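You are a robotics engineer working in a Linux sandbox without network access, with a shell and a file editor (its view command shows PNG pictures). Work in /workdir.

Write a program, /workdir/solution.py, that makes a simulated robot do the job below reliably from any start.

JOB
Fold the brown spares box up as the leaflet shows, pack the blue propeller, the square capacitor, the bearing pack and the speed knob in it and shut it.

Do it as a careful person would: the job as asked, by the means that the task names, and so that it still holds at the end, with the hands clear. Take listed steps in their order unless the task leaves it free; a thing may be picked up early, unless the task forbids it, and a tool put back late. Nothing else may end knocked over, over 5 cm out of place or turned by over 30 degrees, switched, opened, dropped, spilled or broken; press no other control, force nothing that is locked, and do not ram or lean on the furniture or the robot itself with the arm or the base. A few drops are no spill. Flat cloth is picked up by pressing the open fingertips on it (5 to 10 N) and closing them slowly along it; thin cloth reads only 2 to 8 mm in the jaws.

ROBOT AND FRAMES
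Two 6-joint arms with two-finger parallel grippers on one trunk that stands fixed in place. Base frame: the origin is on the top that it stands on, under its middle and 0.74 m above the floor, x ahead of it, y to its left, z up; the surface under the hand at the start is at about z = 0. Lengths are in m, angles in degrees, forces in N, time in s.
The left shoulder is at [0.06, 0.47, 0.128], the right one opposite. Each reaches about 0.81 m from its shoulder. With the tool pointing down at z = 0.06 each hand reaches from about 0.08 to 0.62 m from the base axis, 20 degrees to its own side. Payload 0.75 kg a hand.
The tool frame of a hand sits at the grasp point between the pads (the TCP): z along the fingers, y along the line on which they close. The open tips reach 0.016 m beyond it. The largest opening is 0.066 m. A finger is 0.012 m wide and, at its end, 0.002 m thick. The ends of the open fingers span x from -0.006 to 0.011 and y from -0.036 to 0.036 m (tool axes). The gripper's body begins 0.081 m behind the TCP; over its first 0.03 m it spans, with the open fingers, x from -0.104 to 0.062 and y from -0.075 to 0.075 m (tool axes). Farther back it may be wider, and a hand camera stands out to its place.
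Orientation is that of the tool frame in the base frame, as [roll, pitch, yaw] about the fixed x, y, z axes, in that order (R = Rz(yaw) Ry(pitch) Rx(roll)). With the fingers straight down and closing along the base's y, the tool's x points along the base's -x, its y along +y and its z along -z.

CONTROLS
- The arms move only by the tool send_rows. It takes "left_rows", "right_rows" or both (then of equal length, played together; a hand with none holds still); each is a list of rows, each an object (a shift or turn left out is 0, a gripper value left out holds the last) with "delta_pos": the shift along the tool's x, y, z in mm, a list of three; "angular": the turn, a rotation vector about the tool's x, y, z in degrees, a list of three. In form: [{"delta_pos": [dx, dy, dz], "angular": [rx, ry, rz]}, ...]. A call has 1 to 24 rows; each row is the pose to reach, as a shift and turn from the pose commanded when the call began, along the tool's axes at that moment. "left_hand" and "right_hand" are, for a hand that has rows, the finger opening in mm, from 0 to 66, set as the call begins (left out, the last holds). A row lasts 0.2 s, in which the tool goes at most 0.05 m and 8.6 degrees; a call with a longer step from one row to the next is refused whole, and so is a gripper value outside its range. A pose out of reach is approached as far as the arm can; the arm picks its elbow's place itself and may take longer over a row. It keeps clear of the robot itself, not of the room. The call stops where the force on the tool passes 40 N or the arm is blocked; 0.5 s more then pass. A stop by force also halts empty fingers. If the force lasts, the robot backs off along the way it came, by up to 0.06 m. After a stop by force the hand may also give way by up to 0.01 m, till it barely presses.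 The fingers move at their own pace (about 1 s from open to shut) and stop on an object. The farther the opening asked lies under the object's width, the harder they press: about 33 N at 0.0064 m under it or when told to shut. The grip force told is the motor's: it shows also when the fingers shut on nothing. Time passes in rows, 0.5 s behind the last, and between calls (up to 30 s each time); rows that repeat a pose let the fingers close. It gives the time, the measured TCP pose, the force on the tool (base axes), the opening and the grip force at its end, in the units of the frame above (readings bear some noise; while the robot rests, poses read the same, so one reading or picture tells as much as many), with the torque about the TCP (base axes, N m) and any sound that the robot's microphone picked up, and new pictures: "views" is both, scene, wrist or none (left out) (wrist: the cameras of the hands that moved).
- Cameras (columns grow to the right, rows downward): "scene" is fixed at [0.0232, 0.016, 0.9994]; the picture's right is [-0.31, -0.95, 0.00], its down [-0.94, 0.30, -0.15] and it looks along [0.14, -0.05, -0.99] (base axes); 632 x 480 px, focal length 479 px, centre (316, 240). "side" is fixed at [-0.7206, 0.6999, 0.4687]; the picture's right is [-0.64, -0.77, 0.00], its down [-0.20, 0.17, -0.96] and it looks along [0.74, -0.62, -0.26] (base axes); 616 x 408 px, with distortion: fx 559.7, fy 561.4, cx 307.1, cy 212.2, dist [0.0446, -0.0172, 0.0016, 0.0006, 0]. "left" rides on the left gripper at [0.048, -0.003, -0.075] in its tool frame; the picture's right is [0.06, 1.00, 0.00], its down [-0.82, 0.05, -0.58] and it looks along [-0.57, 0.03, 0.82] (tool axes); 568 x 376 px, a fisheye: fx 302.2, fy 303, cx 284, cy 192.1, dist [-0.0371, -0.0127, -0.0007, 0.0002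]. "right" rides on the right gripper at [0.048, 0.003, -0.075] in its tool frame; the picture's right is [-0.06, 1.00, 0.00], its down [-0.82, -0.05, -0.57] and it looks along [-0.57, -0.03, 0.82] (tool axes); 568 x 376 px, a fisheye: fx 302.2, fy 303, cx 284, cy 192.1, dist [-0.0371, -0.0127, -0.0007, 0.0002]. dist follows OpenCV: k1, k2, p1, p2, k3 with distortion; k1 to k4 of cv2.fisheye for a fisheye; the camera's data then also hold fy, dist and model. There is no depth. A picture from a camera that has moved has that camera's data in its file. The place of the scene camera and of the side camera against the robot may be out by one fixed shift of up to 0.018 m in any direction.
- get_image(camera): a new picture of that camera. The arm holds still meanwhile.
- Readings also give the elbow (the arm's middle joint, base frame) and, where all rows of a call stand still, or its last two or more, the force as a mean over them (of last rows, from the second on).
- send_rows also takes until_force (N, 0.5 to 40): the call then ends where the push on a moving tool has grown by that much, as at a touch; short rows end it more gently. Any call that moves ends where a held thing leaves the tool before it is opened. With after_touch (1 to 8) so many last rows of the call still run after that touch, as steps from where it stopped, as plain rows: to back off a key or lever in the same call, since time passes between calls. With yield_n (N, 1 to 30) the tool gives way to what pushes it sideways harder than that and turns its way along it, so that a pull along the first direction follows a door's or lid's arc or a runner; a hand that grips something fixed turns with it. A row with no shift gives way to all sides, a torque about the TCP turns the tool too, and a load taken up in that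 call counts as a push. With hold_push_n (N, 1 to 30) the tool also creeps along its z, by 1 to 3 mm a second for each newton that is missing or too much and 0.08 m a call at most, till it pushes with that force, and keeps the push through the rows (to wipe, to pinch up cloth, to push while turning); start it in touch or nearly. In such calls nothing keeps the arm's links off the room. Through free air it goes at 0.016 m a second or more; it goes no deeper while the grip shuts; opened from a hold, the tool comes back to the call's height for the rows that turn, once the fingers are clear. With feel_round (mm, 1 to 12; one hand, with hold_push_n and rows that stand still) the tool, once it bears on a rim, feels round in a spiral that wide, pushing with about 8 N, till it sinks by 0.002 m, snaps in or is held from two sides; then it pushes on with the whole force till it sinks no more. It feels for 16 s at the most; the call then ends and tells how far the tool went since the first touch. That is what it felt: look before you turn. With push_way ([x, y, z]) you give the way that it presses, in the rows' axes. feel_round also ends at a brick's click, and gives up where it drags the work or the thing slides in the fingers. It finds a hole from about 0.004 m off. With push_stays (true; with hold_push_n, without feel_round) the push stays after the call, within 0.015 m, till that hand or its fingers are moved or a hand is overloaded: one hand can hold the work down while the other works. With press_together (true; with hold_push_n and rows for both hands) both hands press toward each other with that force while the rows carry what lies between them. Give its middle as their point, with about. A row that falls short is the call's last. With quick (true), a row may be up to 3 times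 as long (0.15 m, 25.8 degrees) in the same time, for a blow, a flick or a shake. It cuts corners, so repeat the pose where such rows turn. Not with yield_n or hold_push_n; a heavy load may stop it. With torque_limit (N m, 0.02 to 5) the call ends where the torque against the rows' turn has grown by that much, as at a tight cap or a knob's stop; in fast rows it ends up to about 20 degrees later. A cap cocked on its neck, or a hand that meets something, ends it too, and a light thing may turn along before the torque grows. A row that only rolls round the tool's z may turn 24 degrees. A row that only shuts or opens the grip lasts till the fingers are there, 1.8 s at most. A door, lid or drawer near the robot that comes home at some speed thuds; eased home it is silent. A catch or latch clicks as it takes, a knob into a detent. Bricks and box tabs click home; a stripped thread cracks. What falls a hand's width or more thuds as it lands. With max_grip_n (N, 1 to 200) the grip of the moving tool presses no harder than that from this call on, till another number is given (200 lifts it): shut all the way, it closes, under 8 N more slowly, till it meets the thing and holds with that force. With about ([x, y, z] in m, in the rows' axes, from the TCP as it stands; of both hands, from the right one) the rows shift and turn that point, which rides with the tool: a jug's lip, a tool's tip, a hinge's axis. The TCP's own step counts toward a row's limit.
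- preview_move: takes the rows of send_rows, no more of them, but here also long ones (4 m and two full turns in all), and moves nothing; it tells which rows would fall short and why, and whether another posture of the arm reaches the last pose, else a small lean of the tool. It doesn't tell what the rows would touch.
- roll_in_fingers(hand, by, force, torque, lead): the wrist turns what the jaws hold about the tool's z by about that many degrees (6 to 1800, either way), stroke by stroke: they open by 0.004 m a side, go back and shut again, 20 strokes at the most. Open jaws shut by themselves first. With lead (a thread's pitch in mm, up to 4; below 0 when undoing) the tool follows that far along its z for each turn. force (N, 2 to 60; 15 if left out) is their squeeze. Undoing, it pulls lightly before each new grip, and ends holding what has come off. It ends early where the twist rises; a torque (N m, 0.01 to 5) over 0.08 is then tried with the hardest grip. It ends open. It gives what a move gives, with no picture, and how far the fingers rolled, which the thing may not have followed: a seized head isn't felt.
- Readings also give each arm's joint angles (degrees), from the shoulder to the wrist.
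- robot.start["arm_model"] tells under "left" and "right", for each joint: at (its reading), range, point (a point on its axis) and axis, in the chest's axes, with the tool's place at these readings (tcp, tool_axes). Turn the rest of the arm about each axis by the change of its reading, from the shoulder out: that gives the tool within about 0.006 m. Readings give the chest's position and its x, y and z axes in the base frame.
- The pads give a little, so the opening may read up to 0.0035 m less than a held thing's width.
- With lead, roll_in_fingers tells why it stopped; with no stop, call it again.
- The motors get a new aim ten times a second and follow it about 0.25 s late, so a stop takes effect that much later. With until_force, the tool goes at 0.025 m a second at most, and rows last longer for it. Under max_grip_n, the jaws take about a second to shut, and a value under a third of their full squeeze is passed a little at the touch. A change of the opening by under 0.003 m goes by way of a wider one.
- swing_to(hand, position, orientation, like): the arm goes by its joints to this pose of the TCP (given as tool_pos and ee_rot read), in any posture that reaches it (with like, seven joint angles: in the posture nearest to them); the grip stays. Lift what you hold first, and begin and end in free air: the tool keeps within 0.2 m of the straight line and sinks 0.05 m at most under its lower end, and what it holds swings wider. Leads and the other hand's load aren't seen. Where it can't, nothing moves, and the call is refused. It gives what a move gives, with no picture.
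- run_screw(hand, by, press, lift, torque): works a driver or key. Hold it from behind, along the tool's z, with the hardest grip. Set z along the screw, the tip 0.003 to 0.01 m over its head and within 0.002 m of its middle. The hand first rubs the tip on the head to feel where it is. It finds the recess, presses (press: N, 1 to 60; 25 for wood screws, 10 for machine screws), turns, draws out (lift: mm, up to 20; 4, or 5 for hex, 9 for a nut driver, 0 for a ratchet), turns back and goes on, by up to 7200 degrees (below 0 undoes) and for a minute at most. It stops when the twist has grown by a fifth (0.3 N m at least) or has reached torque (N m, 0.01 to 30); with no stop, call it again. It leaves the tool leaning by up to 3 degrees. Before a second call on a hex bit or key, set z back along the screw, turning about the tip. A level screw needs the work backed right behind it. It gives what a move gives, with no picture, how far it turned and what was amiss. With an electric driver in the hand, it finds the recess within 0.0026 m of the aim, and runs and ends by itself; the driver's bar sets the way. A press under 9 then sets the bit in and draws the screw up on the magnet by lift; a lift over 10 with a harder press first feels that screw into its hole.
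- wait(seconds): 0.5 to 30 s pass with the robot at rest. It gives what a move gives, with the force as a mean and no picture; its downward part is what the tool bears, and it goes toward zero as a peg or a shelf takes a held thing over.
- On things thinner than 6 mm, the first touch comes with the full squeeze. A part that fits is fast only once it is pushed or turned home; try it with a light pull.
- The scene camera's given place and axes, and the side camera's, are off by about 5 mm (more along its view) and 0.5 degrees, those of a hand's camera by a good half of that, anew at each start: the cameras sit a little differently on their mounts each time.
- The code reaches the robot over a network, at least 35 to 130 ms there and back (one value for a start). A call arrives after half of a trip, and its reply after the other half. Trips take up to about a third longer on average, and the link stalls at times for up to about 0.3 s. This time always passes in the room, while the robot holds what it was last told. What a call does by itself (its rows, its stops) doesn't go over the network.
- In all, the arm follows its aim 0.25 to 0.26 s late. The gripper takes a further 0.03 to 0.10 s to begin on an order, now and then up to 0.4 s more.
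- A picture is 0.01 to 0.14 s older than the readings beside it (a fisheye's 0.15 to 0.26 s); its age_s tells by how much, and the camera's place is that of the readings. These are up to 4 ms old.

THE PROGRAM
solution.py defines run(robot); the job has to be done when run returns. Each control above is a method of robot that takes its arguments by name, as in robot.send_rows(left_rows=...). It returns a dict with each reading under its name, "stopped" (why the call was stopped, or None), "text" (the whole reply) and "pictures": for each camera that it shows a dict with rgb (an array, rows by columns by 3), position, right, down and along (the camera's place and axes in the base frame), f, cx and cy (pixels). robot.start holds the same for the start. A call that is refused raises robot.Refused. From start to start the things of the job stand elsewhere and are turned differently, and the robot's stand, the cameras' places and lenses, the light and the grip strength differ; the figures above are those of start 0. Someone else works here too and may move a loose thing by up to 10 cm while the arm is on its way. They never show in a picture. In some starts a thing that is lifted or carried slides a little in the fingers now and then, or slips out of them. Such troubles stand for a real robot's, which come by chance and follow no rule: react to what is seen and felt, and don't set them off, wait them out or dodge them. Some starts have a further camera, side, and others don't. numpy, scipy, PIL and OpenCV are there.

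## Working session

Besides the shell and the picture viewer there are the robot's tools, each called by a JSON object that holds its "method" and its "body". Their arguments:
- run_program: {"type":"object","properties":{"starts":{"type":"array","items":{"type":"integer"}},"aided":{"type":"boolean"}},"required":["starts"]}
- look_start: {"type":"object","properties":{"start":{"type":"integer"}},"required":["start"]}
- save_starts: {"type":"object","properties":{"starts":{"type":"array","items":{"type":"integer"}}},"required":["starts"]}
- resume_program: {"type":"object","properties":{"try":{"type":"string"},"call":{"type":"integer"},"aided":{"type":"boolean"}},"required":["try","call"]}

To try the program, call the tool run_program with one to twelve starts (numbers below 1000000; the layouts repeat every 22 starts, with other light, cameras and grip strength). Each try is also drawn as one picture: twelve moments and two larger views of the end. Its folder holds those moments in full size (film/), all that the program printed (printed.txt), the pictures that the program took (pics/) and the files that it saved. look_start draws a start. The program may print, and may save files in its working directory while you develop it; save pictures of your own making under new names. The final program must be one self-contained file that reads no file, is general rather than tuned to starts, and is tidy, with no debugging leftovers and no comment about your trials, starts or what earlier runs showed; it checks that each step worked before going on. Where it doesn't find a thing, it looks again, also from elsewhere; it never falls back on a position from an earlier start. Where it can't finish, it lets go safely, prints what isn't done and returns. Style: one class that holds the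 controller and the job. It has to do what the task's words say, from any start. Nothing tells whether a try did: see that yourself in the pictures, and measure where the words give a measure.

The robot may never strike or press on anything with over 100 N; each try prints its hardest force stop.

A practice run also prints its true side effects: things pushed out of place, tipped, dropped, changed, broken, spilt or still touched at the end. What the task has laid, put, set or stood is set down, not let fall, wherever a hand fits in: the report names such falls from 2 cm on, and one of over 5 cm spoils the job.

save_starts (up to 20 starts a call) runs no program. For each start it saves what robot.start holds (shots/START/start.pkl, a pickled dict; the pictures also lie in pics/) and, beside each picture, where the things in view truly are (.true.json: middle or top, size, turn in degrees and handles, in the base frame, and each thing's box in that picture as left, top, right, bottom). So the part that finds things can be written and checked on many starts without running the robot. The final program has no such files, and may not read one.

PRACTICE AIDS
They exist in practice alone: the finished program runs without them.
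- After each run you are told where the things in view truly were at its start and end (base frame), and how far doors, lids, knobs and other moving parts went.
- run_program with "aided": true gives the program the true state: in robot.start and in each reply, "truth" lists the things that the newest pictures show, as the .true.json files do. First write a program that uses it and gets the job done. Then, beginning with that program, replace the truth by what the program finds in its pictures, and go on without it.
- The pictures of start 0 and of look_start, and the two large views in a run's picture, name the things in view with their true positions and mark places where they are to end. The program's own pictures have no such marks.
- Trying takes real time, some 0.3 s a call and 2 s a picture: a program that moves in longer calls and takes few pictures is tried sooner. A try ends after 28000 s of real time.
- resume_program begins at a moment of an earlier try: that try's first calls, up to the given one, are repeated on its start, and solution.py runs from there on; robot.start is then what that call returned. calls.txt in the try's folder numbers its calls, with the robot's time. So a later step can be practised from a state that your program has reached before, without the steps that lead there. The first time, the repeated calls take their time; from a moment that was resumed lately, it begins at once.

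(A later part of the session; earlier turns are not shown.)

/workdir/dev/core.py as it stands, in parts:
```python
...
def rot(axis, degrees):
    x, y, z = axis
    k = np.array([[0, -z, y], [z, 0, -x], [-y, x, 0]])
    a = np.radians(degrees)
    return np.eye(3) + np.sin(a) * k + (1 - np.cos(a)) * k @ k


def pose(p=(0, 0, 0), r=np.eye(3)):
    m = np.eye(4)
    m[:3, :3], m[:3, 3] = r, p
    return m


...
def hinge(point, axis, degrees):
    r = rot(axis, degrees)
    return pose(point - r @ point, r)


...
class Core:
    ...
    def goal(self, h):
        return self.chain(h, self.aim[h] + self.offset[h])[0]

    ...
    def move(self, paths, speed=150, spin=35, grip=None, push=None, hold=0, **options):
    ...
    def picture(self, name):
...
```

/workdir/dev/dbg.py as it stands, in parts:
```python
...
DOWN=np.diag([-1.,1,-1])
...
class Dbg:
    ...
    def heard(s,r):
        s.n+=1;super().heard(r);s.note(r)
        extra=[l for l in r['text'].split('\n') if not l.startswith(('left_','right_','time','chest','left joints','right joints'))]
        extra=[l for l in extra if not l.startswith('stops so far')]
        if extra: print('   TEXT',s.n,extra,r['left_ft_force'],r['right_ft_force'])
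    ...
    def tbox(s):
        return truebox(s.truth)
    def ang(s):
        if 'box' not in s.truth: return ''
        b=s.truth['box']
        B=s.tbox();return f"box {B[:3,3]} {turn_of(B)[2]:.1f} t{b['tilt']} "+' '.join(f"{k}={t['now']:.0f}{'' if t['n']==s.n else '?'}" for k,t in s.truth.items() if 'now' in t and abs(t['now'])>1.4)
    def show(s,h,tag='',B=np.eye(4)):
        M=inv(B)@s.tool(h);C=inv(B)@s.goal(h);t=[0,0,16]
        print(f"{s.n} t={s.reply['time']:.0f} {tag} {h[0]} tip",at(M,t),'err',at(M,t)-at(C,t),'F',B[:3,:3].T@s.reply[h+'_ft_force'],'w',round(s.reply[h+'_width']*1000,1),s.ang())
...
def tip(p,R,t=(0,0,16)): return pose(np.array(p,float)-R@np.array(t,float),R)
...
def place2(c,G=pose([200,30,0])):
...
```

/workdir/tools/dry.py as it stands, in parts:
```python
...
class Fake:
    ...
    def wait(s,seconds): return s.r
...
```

View /workdir/view/a.png

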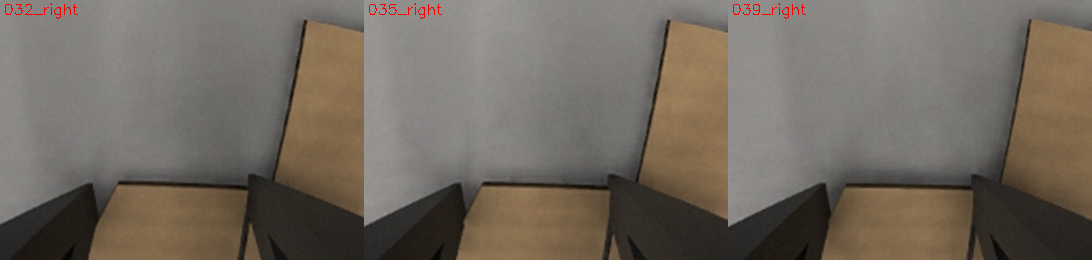

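```bash
cd /workdir
cat > solution.py <<'E'
import sys;sys.path.insert(0,'/workdir/dev')
from dbg import *
cs=lambda a:(np.cos(np.radians(a)),np.sin(np.radians(a)))
@runner
def run(c):
    B=place2(c);W=B[:3,:3]
    Rh=rot(X,-35)@rot(Z,-90)@DOWN
    c.move({L:B@tip([0,70,60],Rh,TP)},grip={L:0})
    c.move({L:B@tip([0,70,5],Rh,TP)},speed=40);c.move({},push={L:[0,0,-10]})
    def log(t,h=R): c.picture('scene');c.picture(h);print(t,W.T@c.reply['right_ft_force'],c.ang())
    c.picture('scene');B=c.tbox()
    Rs=rot(Z,95)@DOWN
    G=lambda z:tip([106.3,-134,z],Rs,(3.3,0,16.6))
    P=lambda a:B@hinge(np.array([86.5,0,1.5]),-Y,a)@G(0)
    c.move({R:B@G(40)},grip={R:40},hold=2)
    c.move({R:B@G(6)},speed=30,hold=1);c.move({R:B@G(0)},push={R:[0,0,-2]})
    c.move({},grip={R:0},hold=4);c.show(R,'0',B)
    c.move({R:[P(a) for a in range(5,50,5)]},speed=20,spin=25,push={R:[0,0,0]});log('45')
    c.move({},grip={R:50},hold=4);log('open')
    c.move({R:P(45)@pose([0,0,-30])});log('free')
    Rs=rot(Z,90)@DOWN
    P=lambda a,r=35:B@tip([86.5+r*cs(a)[0]+1.5*cs(a)[1],-55,1.5+r*cs(a)[1]-1.5*cs(a)[0]],Rs,(3.3,-31,16.5))
    c.move({R:[B@G(70),B@tip([138,-55,70],Rs,(3.3,-31,16.5)),P(15,55)]},grip={R:66})
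    c.move({R:[P(20,45),P(35,40)]},speed=40);last=35
    for a in (60,75,90,105,120,135):
        c.move({R:[P(last),P(a)]},speed=40);log(f'push {a}');last=a
        c.move({R:pose(W@[22,0,0])@P(a)},speed=60);log('free')
        if a in(90,105): c.heard(c.robot.wait(seconds=30));log('wait')
        if a==90:
            c.move({R:P(a)},speed=40);log('again');c.heard(c.robot.wait(seconds=30));log('held');c.move({R:pose(W@[22,0,0])@P(a)},speed=60);log('free')
    c.move({R:pose([0,0,50])@c.goal(R)})
    F=(3.3,-31,16.5);Rs=rot(X,20)@DOWN
    P=lambda a,r:B@tip([-107,-75.7-r*cs(a)[0],r*cs(a)[1]],Rs,F)
    c.move({R:[P(60,90),P(20,70)]})
    c.move({R:P(0,65)},speed=40)
    c.move({R:P(0,59)},speed=20,push={R:W@[0,1,-1]});c.move({},push={R:W@[0,4,-1]});log('scoop')
    for a in (10,20,30,40,50):
        c.move({R:[P(a-5,59),P(a,59)]},speed=20,push={R:W@rot(X,-a)@[0,4,0]});log(f'lift {a}')
    c.move({R:P(a,75)},push={R:[0,0,0]},speed=20);log('free')
    P=lambda a,r:B@tip([0,-79.2-r*cs(a)[0],r*cs(a)[1]],Rs,F)
    c.move({R:P(30,115)});c.move({R:P(0,107)},speed=40)
    c.move({R:P(0,100)},speed=20,push={R:W@[0,1,-1]});c.move({},push={R:W@[0,8,-1]});log('scoop',R)
    for a in (5,10,15,20,25,30,35):
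        c.move({R:P(a,100)},speed=15,push={R:W@rot(X,-a)@[0,8,0]});log(f'lift {a}',R)
    c.move({R:P(a,115)},push={R:[0,0,0]},speed=20);log('free',R)
E
python3 tools/dry.py
```

```text
dry ok
```

{"method": "run_program", "body": {"starts": [2], "aided": true}}

```text
start 2: the program ran to its end; ended at 203 s after 142 calls; force stops 0; side effects: spares box is still touched; picture: runs/018_start2/film.png
truly, at the start (base frame, m): brown spares box middle [0.233, -0.007, 0.002], turned -15.0 degrees; blue propeller middle [0.119, -0.202, 0.011], turned 91.0 degrees; brown spares box inside top [0.233, -0.006, 0.003], turned -15.0 degrees; square capacitor middle [0.235, -0.353, 0.009], turned -11.0 degrees; bearing pack middle [0.166, -0.294, 0.009], turned 126.0 degrees; speed knob middle [0.279, -0.294, 0.009], turned 113.0 degrees; brown spares box lid flap middle [0.307, 0.278, 0.002], turned to 0.0 degrees (shut 90.0, open 0.0); brown spares box inner wall middle [0.193, -0.16, 0.002], turned to -0.0 degrees (shut 90.0, open 0.0); brown spares box right front ear middle [0.313, -0.137, 0.002], turned to -0.0 degrees (shut 90.0, open 0.0); brown spares box wall top middle [0.2, -0.134, 0.002], turned to -0.0 degrees (shut 90.0, open 0.0); brown spares box front wall middle [0.206, -0.107, 0.002], turned to -0.0 degrees (shut 90.0, open 0.0); brown spares box lid middle [0.283, 0.188, 0.002], turned to -0.0 degrees (shut 90.0, open 0.0); brown spares box right lid wing middle [0.381, 0.165, 0.002], turned to 0.0 degrees (shut 90.0, open 0.0); brown spares box left lid wing middle [0.187, 0.216, 0.002], turned to 0.0 degrees (shut 90.0, open 0.0)
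truly, at the end (base frame, m): brown spares box middle [0.2, 0.028, 0.002], turned -2.0 degrees; blue propeller middle [0.12, -0.199, 0.01], turned 90.0 degrees; brown spares box inside top [0.2, 0.03, 0.003], turned -2.0 degrees; square capacitor middle [0.235, -0.353, 0.009], turned -11.0 degrees; bearing pack middle [0.166, -0.294, 0.009], turned 126.0 degrees; speed knob middle [0.279, -0.294, 0.009], turned 113.0 degrees; brown spares box back wall middle [0.204, 0.131, 0.002], turned to 0.2 degrees (shut 90.0, open 0.0); brown spares box inner wall middle [0.194, -0.129, 0.002], turned to 0.6 degrees (shut 90.0, open 0.0); brown spares box wall top middle [0.195, -0.102, 0.002], turned to 0.4 degrees (shut 90.0, open 0.0); brown spares box front wall middle [0.196, -0.075, 0.002], turned to -0.3 degrees (shut 90.0, open 0.0); brown spares box left back ear middle [0.094, 0.135, 0.002], turned to 0.8 degrees (shut 90.0, open 0.0); brown spares box right back ear middle [0.314, 0.126, 0.002], turned to 0.8 degrees (shut 90.0, open 0.0); brown spares box lid middle [0.208, 0.229, 0.002], turned to -0.2 degrees (shut 90.0, open 0.0); brown spares box left side middle [0.089, 0.033, 0.002], turned to 0.1 degrees (shut 90.0, open 0.0); brown spares box right side middle [0.311, 0.024, 0.002], turned to 0.1 degrees (shut 90.0, open 0.0); brown spares box right front ear middle [0.306, -0.081, 0.002], turned to 0.0 degrees (shut 90.0, open 0.0)
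truly, parts that move: brown spares box lid flap turns from 90 (shut) to 0 (open) degrees: 0 at the start, 0 to 0.1 on the way, 0.1 at the end; brown spares box inner wall turns from 90 (shut) to 0 (open) degrees: -0 at the start, -0 to 4.5 on the way, 0.6 at the end; brown spares box right front ear turns from 90 (shut) to 0 (open) degrees: -0 at the start, -0.1 to -0 on the way, 0 at the end; brown spares box wall top turns from 90 (shut) to 0 (open) degrees: -0 at the start, -0 to 5.1 on the way, 0.4 at the end; brown spares box front wall turns from 90 (shut) to 0 (open) degrees: -0 at the start, -0.3 to 6.5 on the way, -0.3 at the end; brown spares box lid turns from 90 (shut) to 0 (open) degrees: -0 at the start, -0.2 to -0 on the way, -0.2 at the end; brown spares box right lid wing turns from 90 (shut) to 0 (open) degrees: 0 at the start, 0 to 0.3 on the way, 0.3 at the end; brown spares box left lid wing turns from 90 (shut) to 0 (open) degrees: 0 at the start, 0 to 0.4 on the way, 0.4 at the end
```

```bash
cd /workdir && tools/o | tail -n +8 | cut -c1-200
```

```text
25 t=37 0 r tip [ 108.  -131.3    3.6] err [ 2.  -0.6  3. ] F [-1.1 -1.6 10.8] w 0.0 box [201.9  28.7   0. ] -1.3 t0 
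45 [0.2 0.4 2.4] box [201.9  28.7   0. ] -1.3 t0 
open [4.6 0.7 8. ] box [201.9  28.7   0. ] -1.3 t0 
free [ 1.1  4.2 -2.3] box [200.1  28.4   0. ] -2.2 t0 
push 60 [ 3.2  7.3 -1.8] box [200.1  28.3   0. ] -2.2 t0 
free [-2.8 -6.6 -0.4] box [200.1  28.3   0. ] -2.2 t0 
push 75 [ 3.3  6.4 -1.5] box [200.1  28.3   0. ] -2.2 t0 
free [-2.5 -7.2 -0. ] box [200.1  28.3   0. ] -2.2 t0 
push 90 [ 3.3  6.8 -0.5] box [200.1  28.3   0. ] -2.2 t0 
free [-3.4 -6.6  0.3] box [200.1  28.3   0. ] -2.2 t0 
wait [ 0.1 -1.5 -0.4] box [200.1  28.1   0. ] -2.2 t0 
again [ 3.   7.8 -1. ] box [200.1  28.1   0. ] -2.2 t0 
held [ 0.4  2.6 -0.8] box [200.1  28.1   0. ] -2.2 t0 
free [-3.2 -6.1 -0.3] box [200.1  28.1   0. ] -2.2 t0 
push 105 [ 2.9  6.5 -1.9] box [200.1  28.1   0. ] -2.2 t0 
free [-2.3 -5.6 -0.4] box [200.1  28.1   0. ] -2.2 t0 
wait [-1.2 -1.8  0.1] box [200.   28.1   0. ] -2.2 t0 
push 120 [ 4.2  7.2 -0.4] box [200.   28.1   0. ] -2.2 t0 
free [-3.8 -5.9 -1.1] box [200.   28.1   0. ] -2.2 t0 
push 135 [ 5.7  6.8 -0.5] box [200.   28.1   0. ] -2.2 t0 
free [-2.7 -6.6 -0.1] box [200.   28.1   0. ] -2.2 t0 
scoop [ -0.1 -18.   14. ] box [200.   28.1   0. ] -2.2 t0 
lift 10 [ 0.3  0.2 -4. ] box [200.   28.1   0. ] -2.2 t0 
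lift 20 [-0.8 -0.1 -2.7] box [200.   28.1   0. ] -2.2 t0 
lift 30 [ 1.4 -0.4 -2.8] box [200.   28.1   0. ] -2.2 t0 
lift 40 [ 1.5 -2.  -2.5] box [200.   28.1   0. ] -2.2 t0 
lift 50 [ 0.1 -5.9 -0.2] box [200.   28.1   0. ] -2.2 t0 
free [-0.9  4.7 -1.4] box [200.   28.1   0. ] -2.2 t0 
scoop [ -2.7 -14.8   6.1] box [200.1  28.1   0. ] -2.2 t0 
lift 5 [ 1.4 -7.6 -3.3] box [200.1  28.1   0.7] -2.3 t1 FW=2
lift 10 [ 1.5 -6.9 -4.1] box [200.1  28.1   1.1] -2.3 t1 IW=2 WT=3 FW=4
lift 15 [ 1.2 -6.  -3.2] box [200.1  28.1   1.1] -2.3 t1 IW=4 WT=5 FW=6
lift 20 [ 0.8  0.2 -3.7] box [200.1  28.1   0. ] -2.2 t0 
lift 25 [ 0.3 -0.7 -2.1] box [200.1  28.1   0. ] -2.2 t0 
lift 30 [ 0.5 -0.5 -3.5] box [200.1  28.1   0. ] -2.2 t0 
lift 35 [ 1.5  0.3 -3.6] box [200.1  28.1   0. ] -2.2 t0 
free [ 1.4  5.3 -0.8] box [200.   28.1   0. ] -2.2 t0 
02:38:03
```

```bash
cd /workdir
cat > solution.py <<'E'
import sys;sys.path.insert(0,'/workdir/dev')
from dbg import *
cs=lambda a:(np.cos(np.radians(a)),np.sin(np.radians(a)))
TP=(3.3,0,16.6)
@runner
def run(c):
    B=place2(c);W=B[:3,:3]
    Rh=rot(X,-35)@rot(Z,-90)@DOWN
    def log(t,h=R): c.picture('scene');c.picture(h);c.show(h,t,B)
    for s in (1,-1):
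        c.picture('scene');B=c.tbox()
        c.move({L:B@tip([s*40,60,70],Rh,TP)},grip={L:0})
        c.move({L:B@tip([s*40,60,5],Rh,TP)},speed=60);c.move({},push={L:[0,0,-14]})
        c.picture('scene');B=c.tbox()
        Rs=rot(Z,90+s*5)@DOWN
        G=lambda x,y,z:tip([s*x,y,z],Rs,TP)
        H=lambda a:hinge(np.array([s*86.5,0,1.5]),-s*Y,a)
        c.move({R:B@G(114,-144,70)},grip={R:44})
        c.move({R:[B@G(114,-144,10),B@G(114,-144,.5)]},speed=40);log('down')
        c.move({R:B@G(109,-143,.5)},speed=15,push={R:W@[-s*1.5,0,0]});log('in')
        c.move({R:B@G(109,-131,.5)},speed=15,push={R:W@[-s*1.5,1.5,0]});log('fwd')
        c.move({},grip={R:0},hold=4,push={R:W@[0,1,0]});log('shut')
        if c.reply['right_width']<.01: return
        c.move({R:[B@H(a)@G(108.8,-131.5,0) for a in range(5,55,5)]},speed=20,spin=25,push={R:[0,0,0]});log('50')
        c.move({},grip={R:50},hold=2);log('open')
        c.move({R:c.goal(R)@pose([0,0,-40])});log('free')
        c.move({L:B@tip([s*40,60,5],Rh,TP)},push={L:[0,0,0]});c.move({L:B@tip([0,200,70],Rh,TP)})
        Rs=rot(Z,90)@DOWN
        c.move({R:[B@G(105,-100,70),B@G(108,-20,70),B@G(108,-20,5)]},grip={R:66});log('over')
        c.move({R:B@G(86.5,-20,5)},speed=22,grip={R:0},hold=2);log('clamp')
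        for a in (90,100,110,120):
            c.move({R:[B@H(b-90)@G(86.5,-20,5) for b in (a/2+45,a)]},speed=20,spin=25);log(f'bend {a}')
            c.move({R:B@G(86.5,-20,5)},grip={R:50},hold=2);log('free')
            if s==1 and a==100: c.heard(c.robot.wait(seconds=30));log('wait')
            if a==120 or s==-1 and a==110: break
            c.move({},grip={R:0},hold=5)
            if s==-1 and a==90: c.heard(c.robot.wait(seconds=30));c.move({},grip={R:50},hold=3);log('held, free');c.move({},grip={R:0},hold=5)
        c.move({R:[B@G(86.5,-20,70),B@G(0,-150,80)]})
E
python3 tools/dry.py
```

```text
dry ok
```

{"method": "run_program", "body": {"starts": [2], "aided": true}}

```text
start 2: the program ran to its end; ended at 120 s after 89 calls; force stops 0; side effects: spares box is still touched; picture: runs/019_start2/film.png
truly, at the start (base frame, m): brown spares box middle [0.233, -0.007, 0.002], turned -15.0 degrees; blue propeller middle [0.119, -0.202, 0.011], turned 91.0 degrees; brown spares box inside top [0.233, -0.006, 0.003], turned -15.0 degrees; square capacitor middle [0.235, -0.353, 0.009], turned -11.0 degrees; bearing pack middle [0.166, -0.294, 0.009], turned 126.0 degrees; speed knob middle [0.279, -0.294, 0.009], turned 113.0 degrees; brown spares box lid flap middle [0.307, 0.278, 0.002], turned to 0.0 degrees (shut 90.0, open 0.0); brown spares box inner wall middle [0.193, -0.16, 0.002], turned to -0.0 degrees (shut 90.0, open 0.0); brown spares box right front ear middle [0.313, -0.137, 0.002], turned to -0.0 degrees (shut 90.0, open 0.0); brown spares box wall top middle [0.2, -0.134, 0.002], turned to -0.0 degrees (shut 90.0, open 0.0); brown spares box front wall middle [0.206, -0.107, 0.002], turned to -0.0 degrees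 (shut 90.0, open 0.0); brown spares box lid middle [0.283, 0.188, 0.002], turned to -0.0 degrees (shut 90.0, open 0.0); brown spares box right lid wing middle [0.381, 0.165, 0.002], turned to 0.0 degrees (shut 90.0, open 0.0); brown spares box left lid wing middle [0.187, 0.216, 0.002], turned to 0.0 degrees (shut 90.0, open 0.0)
truly, at the end (base frame, m): brown spares box middle [0.136, 0.056, 0.002], turned -13.0 degrees; blue propeller middle [0.12, -0.199, 0.01], turned 90.0 degrees; brown spares box inside top [0.136, 0.058, 0.003], turned -13.0 degrees; square capacitor middle [0.235, -0.353, 0.009], turned -11.0 degrees; bearing pack middle [0.166, -0.294, 0.009], turned 126.0 degrees; speed knob middle [0.279, -0.294, 0.009], turned 113.0 degrees; brown spares box back wall middle [0.158, 0.157, 0.002], turned to 0.1 degrees (shut 90.0, open 0.0); brown spares box left back ear middle [0.05, 0.181, 0.002], turned to 0.6 degrees (shut 90.0, open 0.0); brown spares box left side middle [0.028, 0.08, 0.002], turned to 0.3 degrees (shut 90.0, open 0.0); brown spares box left front ear middle [0.005, -0.022, 0.002], turned to 0.1 degrees (shut 90.0, open 0.0); brown spares box inner wall middle [0.102, -0.097, 0.002], turned to 0.6 degrees (shut 90.0, open 0.0); brown spares box wall top middle [0.108, -0.071, 0.002], turned to 0.6 degrees (shut 90.0, open 0.0); brown spares box front wall middle [0.114, -0.044, 0.002], turned to 0.2 degrees (shut 90.0, open 0.0); brown spares box lid middle [0.18, 0.253, 0.002], turned to -0.1 degrees (shut 90.0, open 0.0); brown spares box left lid wing middle [0.082, 0.278, 0.002], turned to 0.4 degrees (shut 90.0, open 0.0); brown spares box right back ear middle [0.265, 0.133, 0.009], turned to 0.1 degrees (shut 90.0, open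 0.0)
truly, parts that move: brown spares box lid flap turns from 90 (shut) to 0 (open) degrees: 0 at the start, 0 to 0.3 on the way, 0.3 at the end; brown spares box inner wall turns from 90 (shut) to 0 (open) degrees: -0 at the start, -0 to 0.6 on the way, 0.6 at the end; brown spares box right front ear turns from 90 (shut) to 0 (open) degrees: -0 at the start, -2.2 to 0.1 on the way, 0.1 at the end; brown spares box wall top turns from 90 (shut) to 0 (open) degrees: -0 at the start, -0 to 1.6 on the way, 0.6 at the end; brown spares box front wall turns from 90 (shut) to 0 (open) degrees: -0 at the start, -2.8 to 0.4 on the way, 0.2 at the end; brown spares box lid turns from 90 (shut) to 0 (open) degrees: -0 at the start, -0.3 to 0.5 on the way, -0.1 at the end; brown spares box right lid wing turns from 90 (shut) to 0 (open) degrees: 0 at the start, 0 to 1.4 on the way, 1.4 at the end; brown spares box left lid wing turns from 90 (shut) to 0 (open) degrees: 0 at the start, 0 to 0.4 on the way, 0.4 at the end
```

```bash
cd /workdir && tools/o | tail -n +7 | cut -c1-200
```

```text
16 t=22 up l tip [  1.4 177.9  29. ] err [-0.2  0.7 -1. ] F [ 1.1  0.5 -3.2] w 0.0 box [201.1  29.8   0. ] -1.6 t0 
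26 t=34 down r tip [ 114.9 -142.1    0.7] err [ 1.2 -1.4 -0.4] F [-1.3 -0.2  5.4] w 43.9 box [201.2  29.8   0. ] -1.6 t0 
29 t=36 in r tip [ 108.5 -140.     0.6] err [-0.3 -0.3 -0.5] F [ 5.1  3.1 -1.2] w 43.7 box [201.2  29.8   0. ] -1.6 t0 
32 t=37 fwd r tip [ 108.5 -135.5    1. ] err [-0.2 -7.8 -0.1] F [ -5.4 -16.3   5.8] w 43.8 box [201.2  29.8   0. ] -1.6 t0 
35 t=39 shut r tip [ 109.6 -132.8    0.6] err [ 0.9 -5.1 -0.5] F [ -4.1 -12.3   3.8] w 36.0 box [201.4  29.9   0. ] -1.3 t0 
38 t=42 50 r tip [ 104.9 -132.    16.7] err [ 3.5 -3.7 -1.1] F [ 0.7 -0.5  2.2] w 35.2 box [201.8  29.9   0. ] -1.1 t0 RFE=-2 RS=49
41 t=44 open r tip [ 108.2 -131.    22. ] err [ 6.9 -2.8  4.2] F [3.6 0.6 6.8] w 48.8 box [201.7  29.9   1. ] -1.1 t1 RFE=-2 WT=2 FW=-3 RS=24
44 t=45 free r tip [  69.3 -128.4   41.8] err [-1.4 -0.2 -1.7] F [ 0.6  5.  -2.6] w 50.3 box [200.7  30.4   0. ] -1.9 t0 RS=22
49 t=52 over r tip [106.  -16.1   5. ] err [-2.   0.6 -0.6] F [0.2 0.6 1.8] w 66.0 box [199.7  33.1   0. ] -1.6 t0 RS=22
52 t=55 clamp r tip [ 94.9 -13.1  28.9] err [ 8.4  3.6 23.3] F [ 2.8  2.7 14. ] w 8.5 box [191.5  33.9   0. ] -1.0 t0 RS=64
55 t=56 bend 90 r tip [ 94.6 -13.1  29.1] err [ 8.1  3.6 23.5] F [ 4.1  1.1 13.5] w 8.3 box [191.4  33.9   0. ] -1.0 t0 RS=65
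58 t=60 free r tip [ 88.5 -12.4  32.4] err [ 2.   4.3 26.8] F [-1.  -1.2  0.3] w 49.9 box [171.2  35.3   0. ] -1.2 t0 RS=36
62 t=64 bend 100 r tip [ 86.6 -15.4   7.8] err [0.8 1.3 2.3] F [3.7 6.7 0.3] w 0.0 box [165.2  39.6  10.2] -3.2 t7 BW=2 RS=13
65 t=65 free r tip [ 91.2 -17.3   6.9] err [ 4.7 -0.6  1.3] F [-2.6 -7.   1.2] w 49.5 box [147.   48.1   9.5] -8.0 t6 BW=2 RS=11
68 t=96 wait r tip [ 90.9 -16.5   6.1] err [4.4 0.2 0.5] F [ 0.6 -0.5  2.5] w 49.6 box [147.1  48.4   9.5] -8.0 t6 BW=2 RS=10
72 t=100 bend 110 r tip [ 86.7 -16.3   6.3] err [1.6 0.4 0.9] F [ 2.   7.  -0.7] w 0.0 box [154.2  40.7   6.8] -4.3 t5 RS=7
75 t=102 free r tip [ 89.5 -17.    6.5] err [ 3.  -0.3  0.9] F [-2.4 -7.8  1.9] w 49.5 box [136.2  55.2   4.4] -10.8 t3 RS=6
79 t=107 bend 120 r tip [ 84.7 -16.5   5.6] err [0.2 0.3 0.6] F [0.6 5.3 1.5] w 0.0 box [152.4  43.7   6.6] -5.8 t4 RS=6
82 t=110 free r tip [ 88.9 -17.2   6.2] err [ 2.4 -0.5  0.6] F [-3.7 -6.7  1.4] w 49.8 box [136.   58.3   2.4] -12.6 t1 RS=5
   TEXT 89 ["right hand out of reach, approached as far as the arm can: row 7 (row 7: the arm would meet the robot's body; short by 0.029 m and 2.0 degrees)"] [-0.4, -3.3, 19.6] [1.8, -5.2, -0.3]
Traceback (most recent call last):
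  File "/workdir/dev/dbg.py", line 51, in run
    try: f(c)
         ~^^^
  File "solution.py", line 18, in run
    c.move({R:B@G(114,-144,70)},grip={R:44})
    ~~~~~~^^^^^^^^^^^^^^^^^^^^^^^^^^^^^^^^^^
  File "/workdir/dev/core.py", line 204, in move
    raise Trouble(self.reply["stopped"] or "a pose was out of reach")
core.Trouble: a pose was out of reach

02:42:50
```

```bash
cd /workdir && ls runs/019_start2/pics | grep right.png | tr '\n' ' '; tools/v -s .66 -n 3 '04[2-9]_right' '05*_right' '06[0-9]_right'; sed -n 48,66p runs/019_start2/calls.txt | tr '\n' ';'
```

```text
000_right.png 030_right.png 033_right.png 036_right.png 039_right.png 042_right.png 045_right.png 048_right.png 054_right.png 057_right.png 060_right.png 063_right.png 067_right.png 070_right.png 074_right.png 078_right.png 081_right.png 085_right.png 088_right.png /workdir/runs/019_start2 8 (744, 1125, 3)
48 52.6 s get_image;49 52.8 s get_image;50 54.8 s send_rows;51 55.0 s get_image;52 55.1 s get_image;53 56.2 s send_rows;54 56.3 s get_image;55 56.5 s get_image;56 59.5 s send_rows;57 59.6 s get_image;58 59.8 s get_image;59 62.3 s send_rows;60 63.5 s send_rows;61 63.7 s get_image;62 63.8 s get_image;63 65.3 s send_rows;64 65.5 s get_image;65 65.6 s get_image;66 96.3 s wait;
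```

View /workdir/view/a.png

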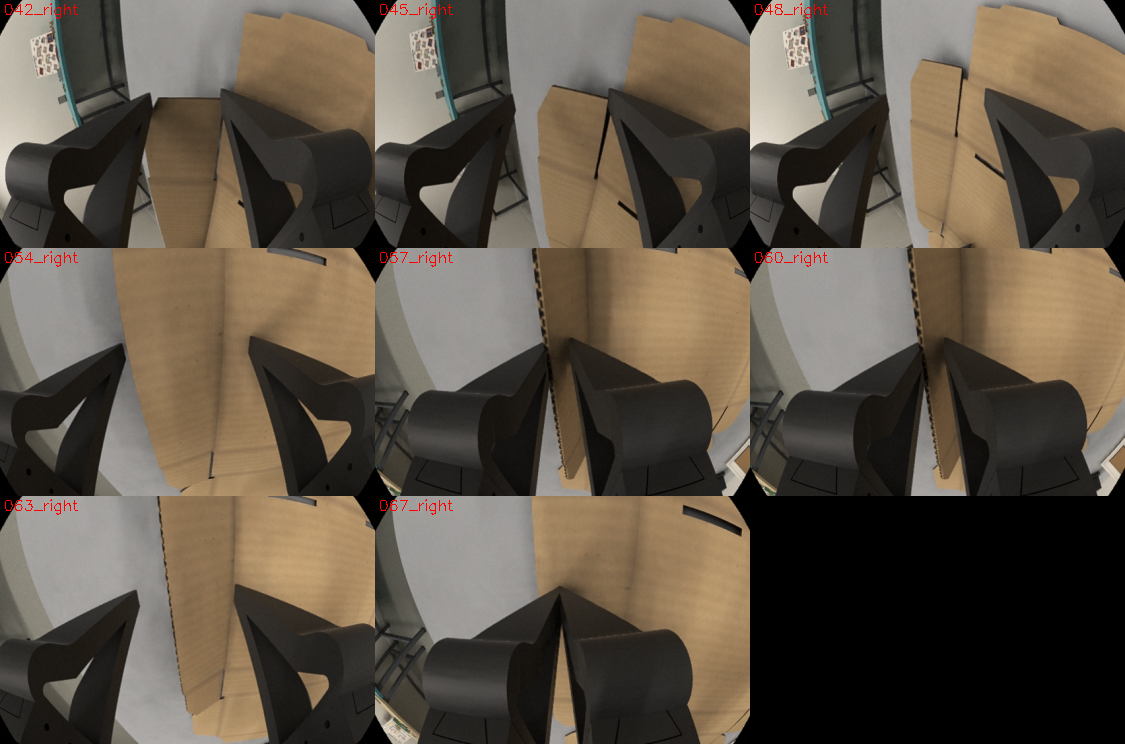

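```bash
cd /workdir
cat > solution.py <<'E'
import sys;sys.path.insert(0,'/workdir/dev')
from dbg import *
cs=lambda a:(np.cos(np.radians(a)),np.sin(np.radians(a)))
TP=(3.3,0,16.6)
@runner
def run(c):
    B=place2(c,pose([205,10,0]));W=B[:3,:3]
    Rh=rot(X,-35)@rot(Z,-90)@DOWN
    def log(t,h=R): c.picture('scene');c.picture(h);c.show(h,t,B)
    for s in (1,-1):
        c.picture('scene');B=c.tbox()
        c.move({L:B@tip([s*20,72,70],Rh,TP)},grip={L:0})
        c.move({L:B@tip([s*20,72,5],Rh,TP)},speed=60);c.move({},push={L:[0,0,-12]})
        c.picture('scene');B=c.tbox()
        Rs=rot(Z,90+s*5)@DOWN
        G=lambda x,y,z:tip([s*x,y,z],Rs,TP)
        H=lambda a:hinge(np.array([s*86.5,0,1.5]),-s*Y,a)
        arc=lambda a,b,M:[B@H(t)@M for t in np.linspace(a,b,int(abs(a-b)/5)+1)[1:]]
        c.move({R:B@G(114,-144,70)},grip={R:44})
        c.move({R:[B@G(114,-144,10),B@G(114,-144,.5)]},speed=40)
        c.move({R:B@G(109,-143,.5)},speed=15,push={R:W@[-s*1.5,0,0]})
        c.move({R:B@G(110,-131,.5)},speed=15,push={R:W@[0,1,0]});log('fwd')
        c.move({},grip={R:0},hold=4);log('shut')
        if c.reply['right_width']<.01: return
        M=G(108.8,-131.5,0)
        c.move({R:arc(0,55,M)},speed=20,spin=25,push={R:[0,0,0]});log('55')
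        c.move({R:arc(55,28,M)},speed=20,spin=25);log('back')
        c.move({},grip={R:42},hold=2);log('open')
        c.move({R:c.goal(R)@pose([0,0,-40])});log('free')
        Rs=rot(Z,90)@DOWN;B=c.tbox()
        c.move({R:[B@G(110,-100,70),B@G(110,-55,60),B@G(110,-55,4)]},grip={R:60});log('over')
        M=G(107,-55,4)
        c.move({R:M},grip={R:36},hold=3);log('fork')
        c.move({R:arc(0,50,M)},speed=20,spin=25,push={R:[0,0,-3]});log('lever')
        c.move({R:arc(50,20,M)},speed=20,spin=25,push={R:[0,0,0]});log('back')
        c.move({R:B@G(102,-55,5)},grip={R:66},hold=2);log('free')
        M=G(86.5,-55,12)
        c.move({R:B@M},speed=22,grip={R:0},hold=2);log('clamp')
        for a in (110,120,130,140):
            c.move({R:arc(0,a-90,M)},speed=20,spin=25);log(f'bend {a}')
            if s==-1 and a==120: c.heard(c.robot.wait(seconds=30))
            c.move({R:arc(a-90,0,M)},speed=20,spin=25)
            M=G(86.5,-55,8)
            c.move({R:B@M},grip={R:60},hold=3);log('free')
            if s==1 and a==120: c.heard(c.robot.wait(seconds=30));log('wait')
            if c.truth['RS' if s>0 else 'LS']['now']>84 or a==140: break
            c.move({},grip={R:0},hold=5)
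        c.move({R:[B@G(86.5,-55,70),B@G(0,-150,80)]});c.move({},push={L:[0,0,0]});c.move({L:pose([0,0,50])@c.goal(L)})
E
python3 tools/dry.py
```

```text
dry ok
```

{"method": "run_program", "body": {"starts": [2], "aided": true}}

```text
start 2: the program ran to its end; ended at 171 s after 127 calls; force stops 0; side effects: spares box is still touched; spares box back is still touched; picture: runs/020_start2/film.png
truly, at the start (base frame, m): brown spares box middle [0.233, -0.007, 0.002], turned -15.0 degrees; blue propeller middle [0.119, -0.202, 0.011], turned 91.0 degrees; brown spares box inside top [0.233, -0.006, 0.003], turned -15.0 degrees; square capacitor middle [0.235, -0.353, 0.009], turned -11.0 degrees; bearing pack middle [0.166, -0.294, 0.009], turned 126.0 degrees; speed knob middle [0.279, -0.294, 0.009], turned 113.0 degrees; brown spares box lid flap middle [0.307, 0.278, 0.002], turned to 0.0 degrees (shut 90.0, open 0.0); brown spares box inner wall middle [0.193, -0.16, 0.002], turned to -0.0 degrees (shut 90.0, open 0.0); brown spares box right front ear middle [0.313, -0.137, 0.002], turned to -0.0 degrees (shut 90.0, open 0.0); brown spares box wall top middle [0.2, -0.134, 0.002], turned to -0.0 degrees (shut 90.0, open 0.0); brown spares box front wall middle [0.206, -0.107, 0.002], turned to -0.0 degrees (shut 90.0, open 0.0); brown spares box lid middle [0.283, 0.188, 0.002], turned to -0.0 degrees (shut 90.0, open 0.0); brown spares box right lid wing middle [0.381, 0.165, 0.002], turned to 0.0 degrees (shut 90.0, open 0.0); brown spares box left lid wing middle [0.187, 0.216, 0.002], turned to 0.0 degrees (shut 90.0, open 0.0)
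truly, at the end (base frame, m): brown spares box middle [0.2, 0.01, 0.002], turned -1.0 degrees; blue propeller middle [0.111, -0.202, 0.01], turned 118.0 degrees; brown spares box inside top [0.2, 0.011, 0.003], turned -1.0 degrees; square capacitor middle [0.235, -0.353, 0.009], turned -11.0 degrees; bearing pack middle [0.166, -0.294, 0.009], turned 126.0 degrees; speed knob middle [0.279, -0.294, 0.009], turned 113.0 degrees; brown spares box back wall middle [0.202, 0.113, 0.002], turned to 0.1 degrees (shut 90.0, open 0.0); brown spares box left front ear middle [0.09, -0.093, 0.012], turned to -0.6 degrees (shut 90.0, open 0.0); brown spares box left back ear middle [0.094, 0.114, 0.012], turned to 1.2 degrees (shut 90.0, open 0.0); brown spares box left side middle [0.092, 0.012, 0.012], turned to 25.2 degrees (shut 90.0, open 0.0); brown spares box right back ear middle [0.295, 0.11, 0.025], turned to -9.1 degrees (shut 90.0, open 0.0); brown spares box lid middle [0.204, 0.211, 0.002], turned to -0.1 degrees (shut 90.0, open 0.0); brown spares box front wall middle [0.198, -0.094, 0.002], turned to -0.3 degrees (shut 90.0, open 0.0); brown spares box right side middle [0.289, 0.008, 0.026], turned to 83.8 degrees (shut 90.0, open 0.0); brown spares box left lid wing middle [0.103, 0.216, 0.002], turned to 0.3 degrees (shut 90.0, open 0.0); brown spares box wall top middle [0.198, -0.121, 0.002], turned to 0.2 degrees (shut 90.0, open 0.0)
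truly, parts that move: brown spares box lid flap turns from 90 (shut) to 0 (open) degrees: 0 at the start, 0 to 0.3 on the way, 0.3 at the end; brown spares box inner wall turns from 90 (shut) to 0 (open) degrees: -0 at the start, -0 to 0.2 on the way, 0.1 at the end; brown spares box right front ear turns from 90 (shut) to 0 (open) degrees: -0 at the start, -17.5 to -0 on the way, -9.8 at the end; brown spares box wall top turns from 90 (shut) to 0 (open) degrees: -0 at the start, -0 to 0.4 on the way, 0.2 at the end; brown spares box front wall turns from 90 (shut) to 0 (open) degrees: -0 at the start, -1.6 to 0.5 on the way, -0.3 at the end; brown spares box lid turns from 90 (shut) to 0 (open) degrees: -0 at the start, -0.1 to -0 on the way, -0.1 at the end; brown spares box right lid wing turns from 90 (shut) to 0 (open) degrees: 0 at the start, 0 to 0.6 on the way, 0.5 at the end; brown spares box left lid wing turns from 90 (shut) to 0 (open) degrees: 0 at the start, 0 to 0.3 on the way, 0.3 at the end
```

```bash
cd /workdir && tools/o | tail -n +7 | cut -c1-200
```

```text
16 t=22 up l tip [  1.  177.6  29.5] err [-0.7  0.4 -0.5] F [-0.3  0.8 -3.5] w 0.0 box [206.2  10.2   0. ] -2.4 t0 
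28 t=36 fwd r tip [ 108.8 -129.2    1.4] err [-0.9 -1.5  0.3] F [-3.8 -7.7  1.4] w 44.1 box [206.1  10.2   0. ] -2.3 t0 
31 t=38 shut r tip [ 109.5 -129.5    0.6] err [-0.2 -1.8 -0.5] F [-3.2 -8.4  1.1] w 38.2 box [206.2  10.2   0. ] -2.2 t0 
34 t=42 55 r tip [ 102.5 -128.9   20.5] err [ 2.6 -0.7  1.4] F [1.9 2.  2.8] w 37.2 box [206.3  10.2   0.9] -2.1 t1 RFE=-2 RS=54
37 t=45 back r tip [ 109.  -129.6   12.6] err [ 2.6 -1.4  1.6] F [-1.4 -1.5 -1.7] w 37.2 box [206.5  10.3   1.2] -2.0 t1 RFE=-2 FW=-2 RS=26
40 t=46 open r tip [ 110.5 -128.7   13.5] err [ 4.1 -0.5  2.5] F [ 1.   0.8 -0.9] w 42.3 box [206.8  10.1   0. ] -1.8 t0 RS=25
43 t=48 free r tip [  86.6 -127.5   44.7] err [-0.9  0.7 -1.7] F [-0.8  0.1 -3.8] w 42.1 box [206.8  10.1   0. ] -1.8 t0 RS=25
46 t=50 over r tip [107.8 -51.2   4.8] err [-2.2  0.5  0.2] F [1.  0.4 1.4] w 60.1 box [206.8  10.2   0. ] -1.8 t0 RS=25
49 t=54 fork r tip [-72.3 -53.1  22.8] err [25.5 11.8 18.2] F [10.2  8.1 11.6] w 37.9 box [139.5  40.7  -1. ] -38.5 t0 RFE=-16 RBE=-17 RS=144
54 t=68 lever r tip [ 82.  -44.1  18.9] err [-15.3   7.6  -0.3] F [-5.8  1.6  8.3] w 36.4 box [195.6  15.    0. ] -6.8 t0 RFE=-10 RBE=-9 RS=87
57 t=70 back r tip [ 94.  -44.7  13.5] err [-10.7   7.    2.1] F [-5.8 -4.3  4. ] w 35.8 box [198.3  13.1   0. ] -4.8 t0 RFE=-10 RBE=-9 RS=67
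60 t=72 free r tip [102.8 -51.6   5.6] err [ 0.8  0.1 -0. ] F [-3.5 -6.7  0.2] w 65.8 box [198.1  13.1   0. ] -4.8 t0 RFE=-10 RBE=-9 RS=67
63 t=74 clamp r tip [ 78.6 -49.5   8.7] err [-7.9  2.2 -3.9] F [ 1.9  9.1 -3.3] w 2.2 box [199.6  12.3   1.3] -3.8 t1 RFE=-10 RBE=-9 RS=89
66 t=76 bend 110 r tip [ 77.3 -49.    8.3] err [-5.4  2.7 -3.6] F [ 2.4 10.6 -3.8] w 2.1 box [199.6  12.2   1.4] -3.7 t1 RFE=-10 RBE=-9 RS=109
70 t=79 free r tip [ 87.1 -52.5   6.8] err [ 0.6 -0.8 -1.8] F [-1.  -0.   1.8] w 59.8 box [200.4  11.8   0. ] -3.0 t0 RFE=-10 RBE=-9 RS=84
74 t=84 bend 120 r tip [ 80.3 -51.2   4.7] err [-2.7  0.5 -2.9] F [1.1 5.2 0.1] w 1.9 box [200.8  11.2   0. ] -2.5 t0 RFE=-10 RBE=-9 RS=116
78 t=88 free r tip [ 86.  -51.4   8.3] err [-0.5  0.3 -0.3] F [-2.7 -5.9 -0.1] w 60.3 box [201.2  11.    0. ] -2.1 t0 RFE=-10 RBE=-9 RS=84
81 t=119 wait r tip [ 88.2 -50.3   8.1] err [ 1.7  1.4 -0.5] F [-1.6 -1.3  0.4] w 60.3 box [200.9  10.9   0. ] -2.1 t0 RFE=-10 RBE=-9 RS=84
85 t=124 bend 130 r tip [ 78.6 -48.3   7.1] err [-3.3  3.4  0.1] F [0.5 3.4 1.2] w 1.9 box [201.3  10.5   0. ] -1.5 t0 RFE=-10 RBE=-9 RS=129
89 t=129 free r tip [ 86.9 -51.2   8.8] err [0.4 0.5 0.2] F [-2.7 -6.2 -0.6] w 60.1 box [201.1  10.3   0. ] -1.5 t0 RFE=-10 RBE=-9 RS=84
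93 t=135 bend 140 r tip [ 78.5 -50.    6.5] err [-2.6  1.7  0.4] F [ 0.6 -1.2  3.3] w 1.9 box [202.  10.   0.] -0.9 t0 RFE=-10 RBE=-9 RS=139
97 t=140 free r tip [ 87.6 -51.8   8.6] err [ 1.1 -0.1 -0. ] F [-3.2 -5.1 -0. ] w 60.4 box [201.9  10.    0. ] -0.8 t0 RFE=-10 RBE=-9 RS=84
111 t=157 fwd r tip [-110.7 -126.7    0.7] err [-0.9  1.  -0.4] F [ 0.1 -4.   0.1] w 44.5 box [200.6   9.9   0. ] -0.6 t0 RFE=-10? RBE=-9 RS=84
114 t=159 shut r tip [-110.4 -126.3    0.9] err [-0.7  1.4 -0.2] F [ 0.3 -2.4  1. ] w 37.0 box [199.9   9.9   0. ] -0.9 t0 RFE=-10? RBE=-9 RS=84
117 t=162 55 r tip [-103.5 -127.2   20. ] err [-3.6  1.   1. ] F [-4.6 -3.9  3.7] w 36.4 box [199.8   9.9   0.6] -1.0 t1 RFE=-10? RBE=-9 RS=84 LS=54
120 t=165 back r tip [-109.4 -126.9   11.8] err [-3.1  1.3  0.8] F [ 1.   4.8 -1.9] w 36.4 box [199.9   9.9   1.1] -0.9 t1 RFE=-10? RBE=-9 RS=84 LFE=-2 LS=27
123 t=167 open r tip [-108.4 -127.9   11.6] err [-2.1  0.3  0.6] F [ 1.7  4.3 -1.4] w 42.4 box [199.9   9.9   0. ] -1.0 t0 RFE=-10? RBE=-9 RS=84 LS=25
126 t=168 free r tip [ -86.5 -128.1   45.8] err [ 1.1  0.1 -0.6] F [-0.2 -0.3 -3. ] w 42.4 box [199.9   9.9   0. ] -1.0 t0 RFE=-10? RBE=-9 RS=84 LS=25
   TEXT 127 ["right hand out of reach, approached as far as the arm can: row 9 (row 9: the arm would meet the robot's body; short by 0.017 m and 0.0 degrees)", "stopped in row 9 (right hand): the arm 
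Traceback (most recent call last):
  File "/workdir/dev/dbg.py", line 51, in run
    try: f(c)
         ~^^^
  File "solution.py", line 31, in run
    c.move({R:[B@G(110,-100,70),B@G(110,-55,60),B@G(110,-55,4)]},grip={R:60});log('over')
    ~~~~~~^^^^^^^^^^^^^^^^^^^^^^^^^^^^^^^^^^^^^^^^^^^^^^^^^^^^^^^^^^^^^^^^^^^
  File "/workdir/dev/core.py", line 204, in move
    raise Trouble(self.reply["stopped"] or "a pose was out of reach")
core.Trouble: stopped in row 9 (right hand): the arm was blocked (arm near the robot's body); the commanded pose is now the measured one

02:49:32
```

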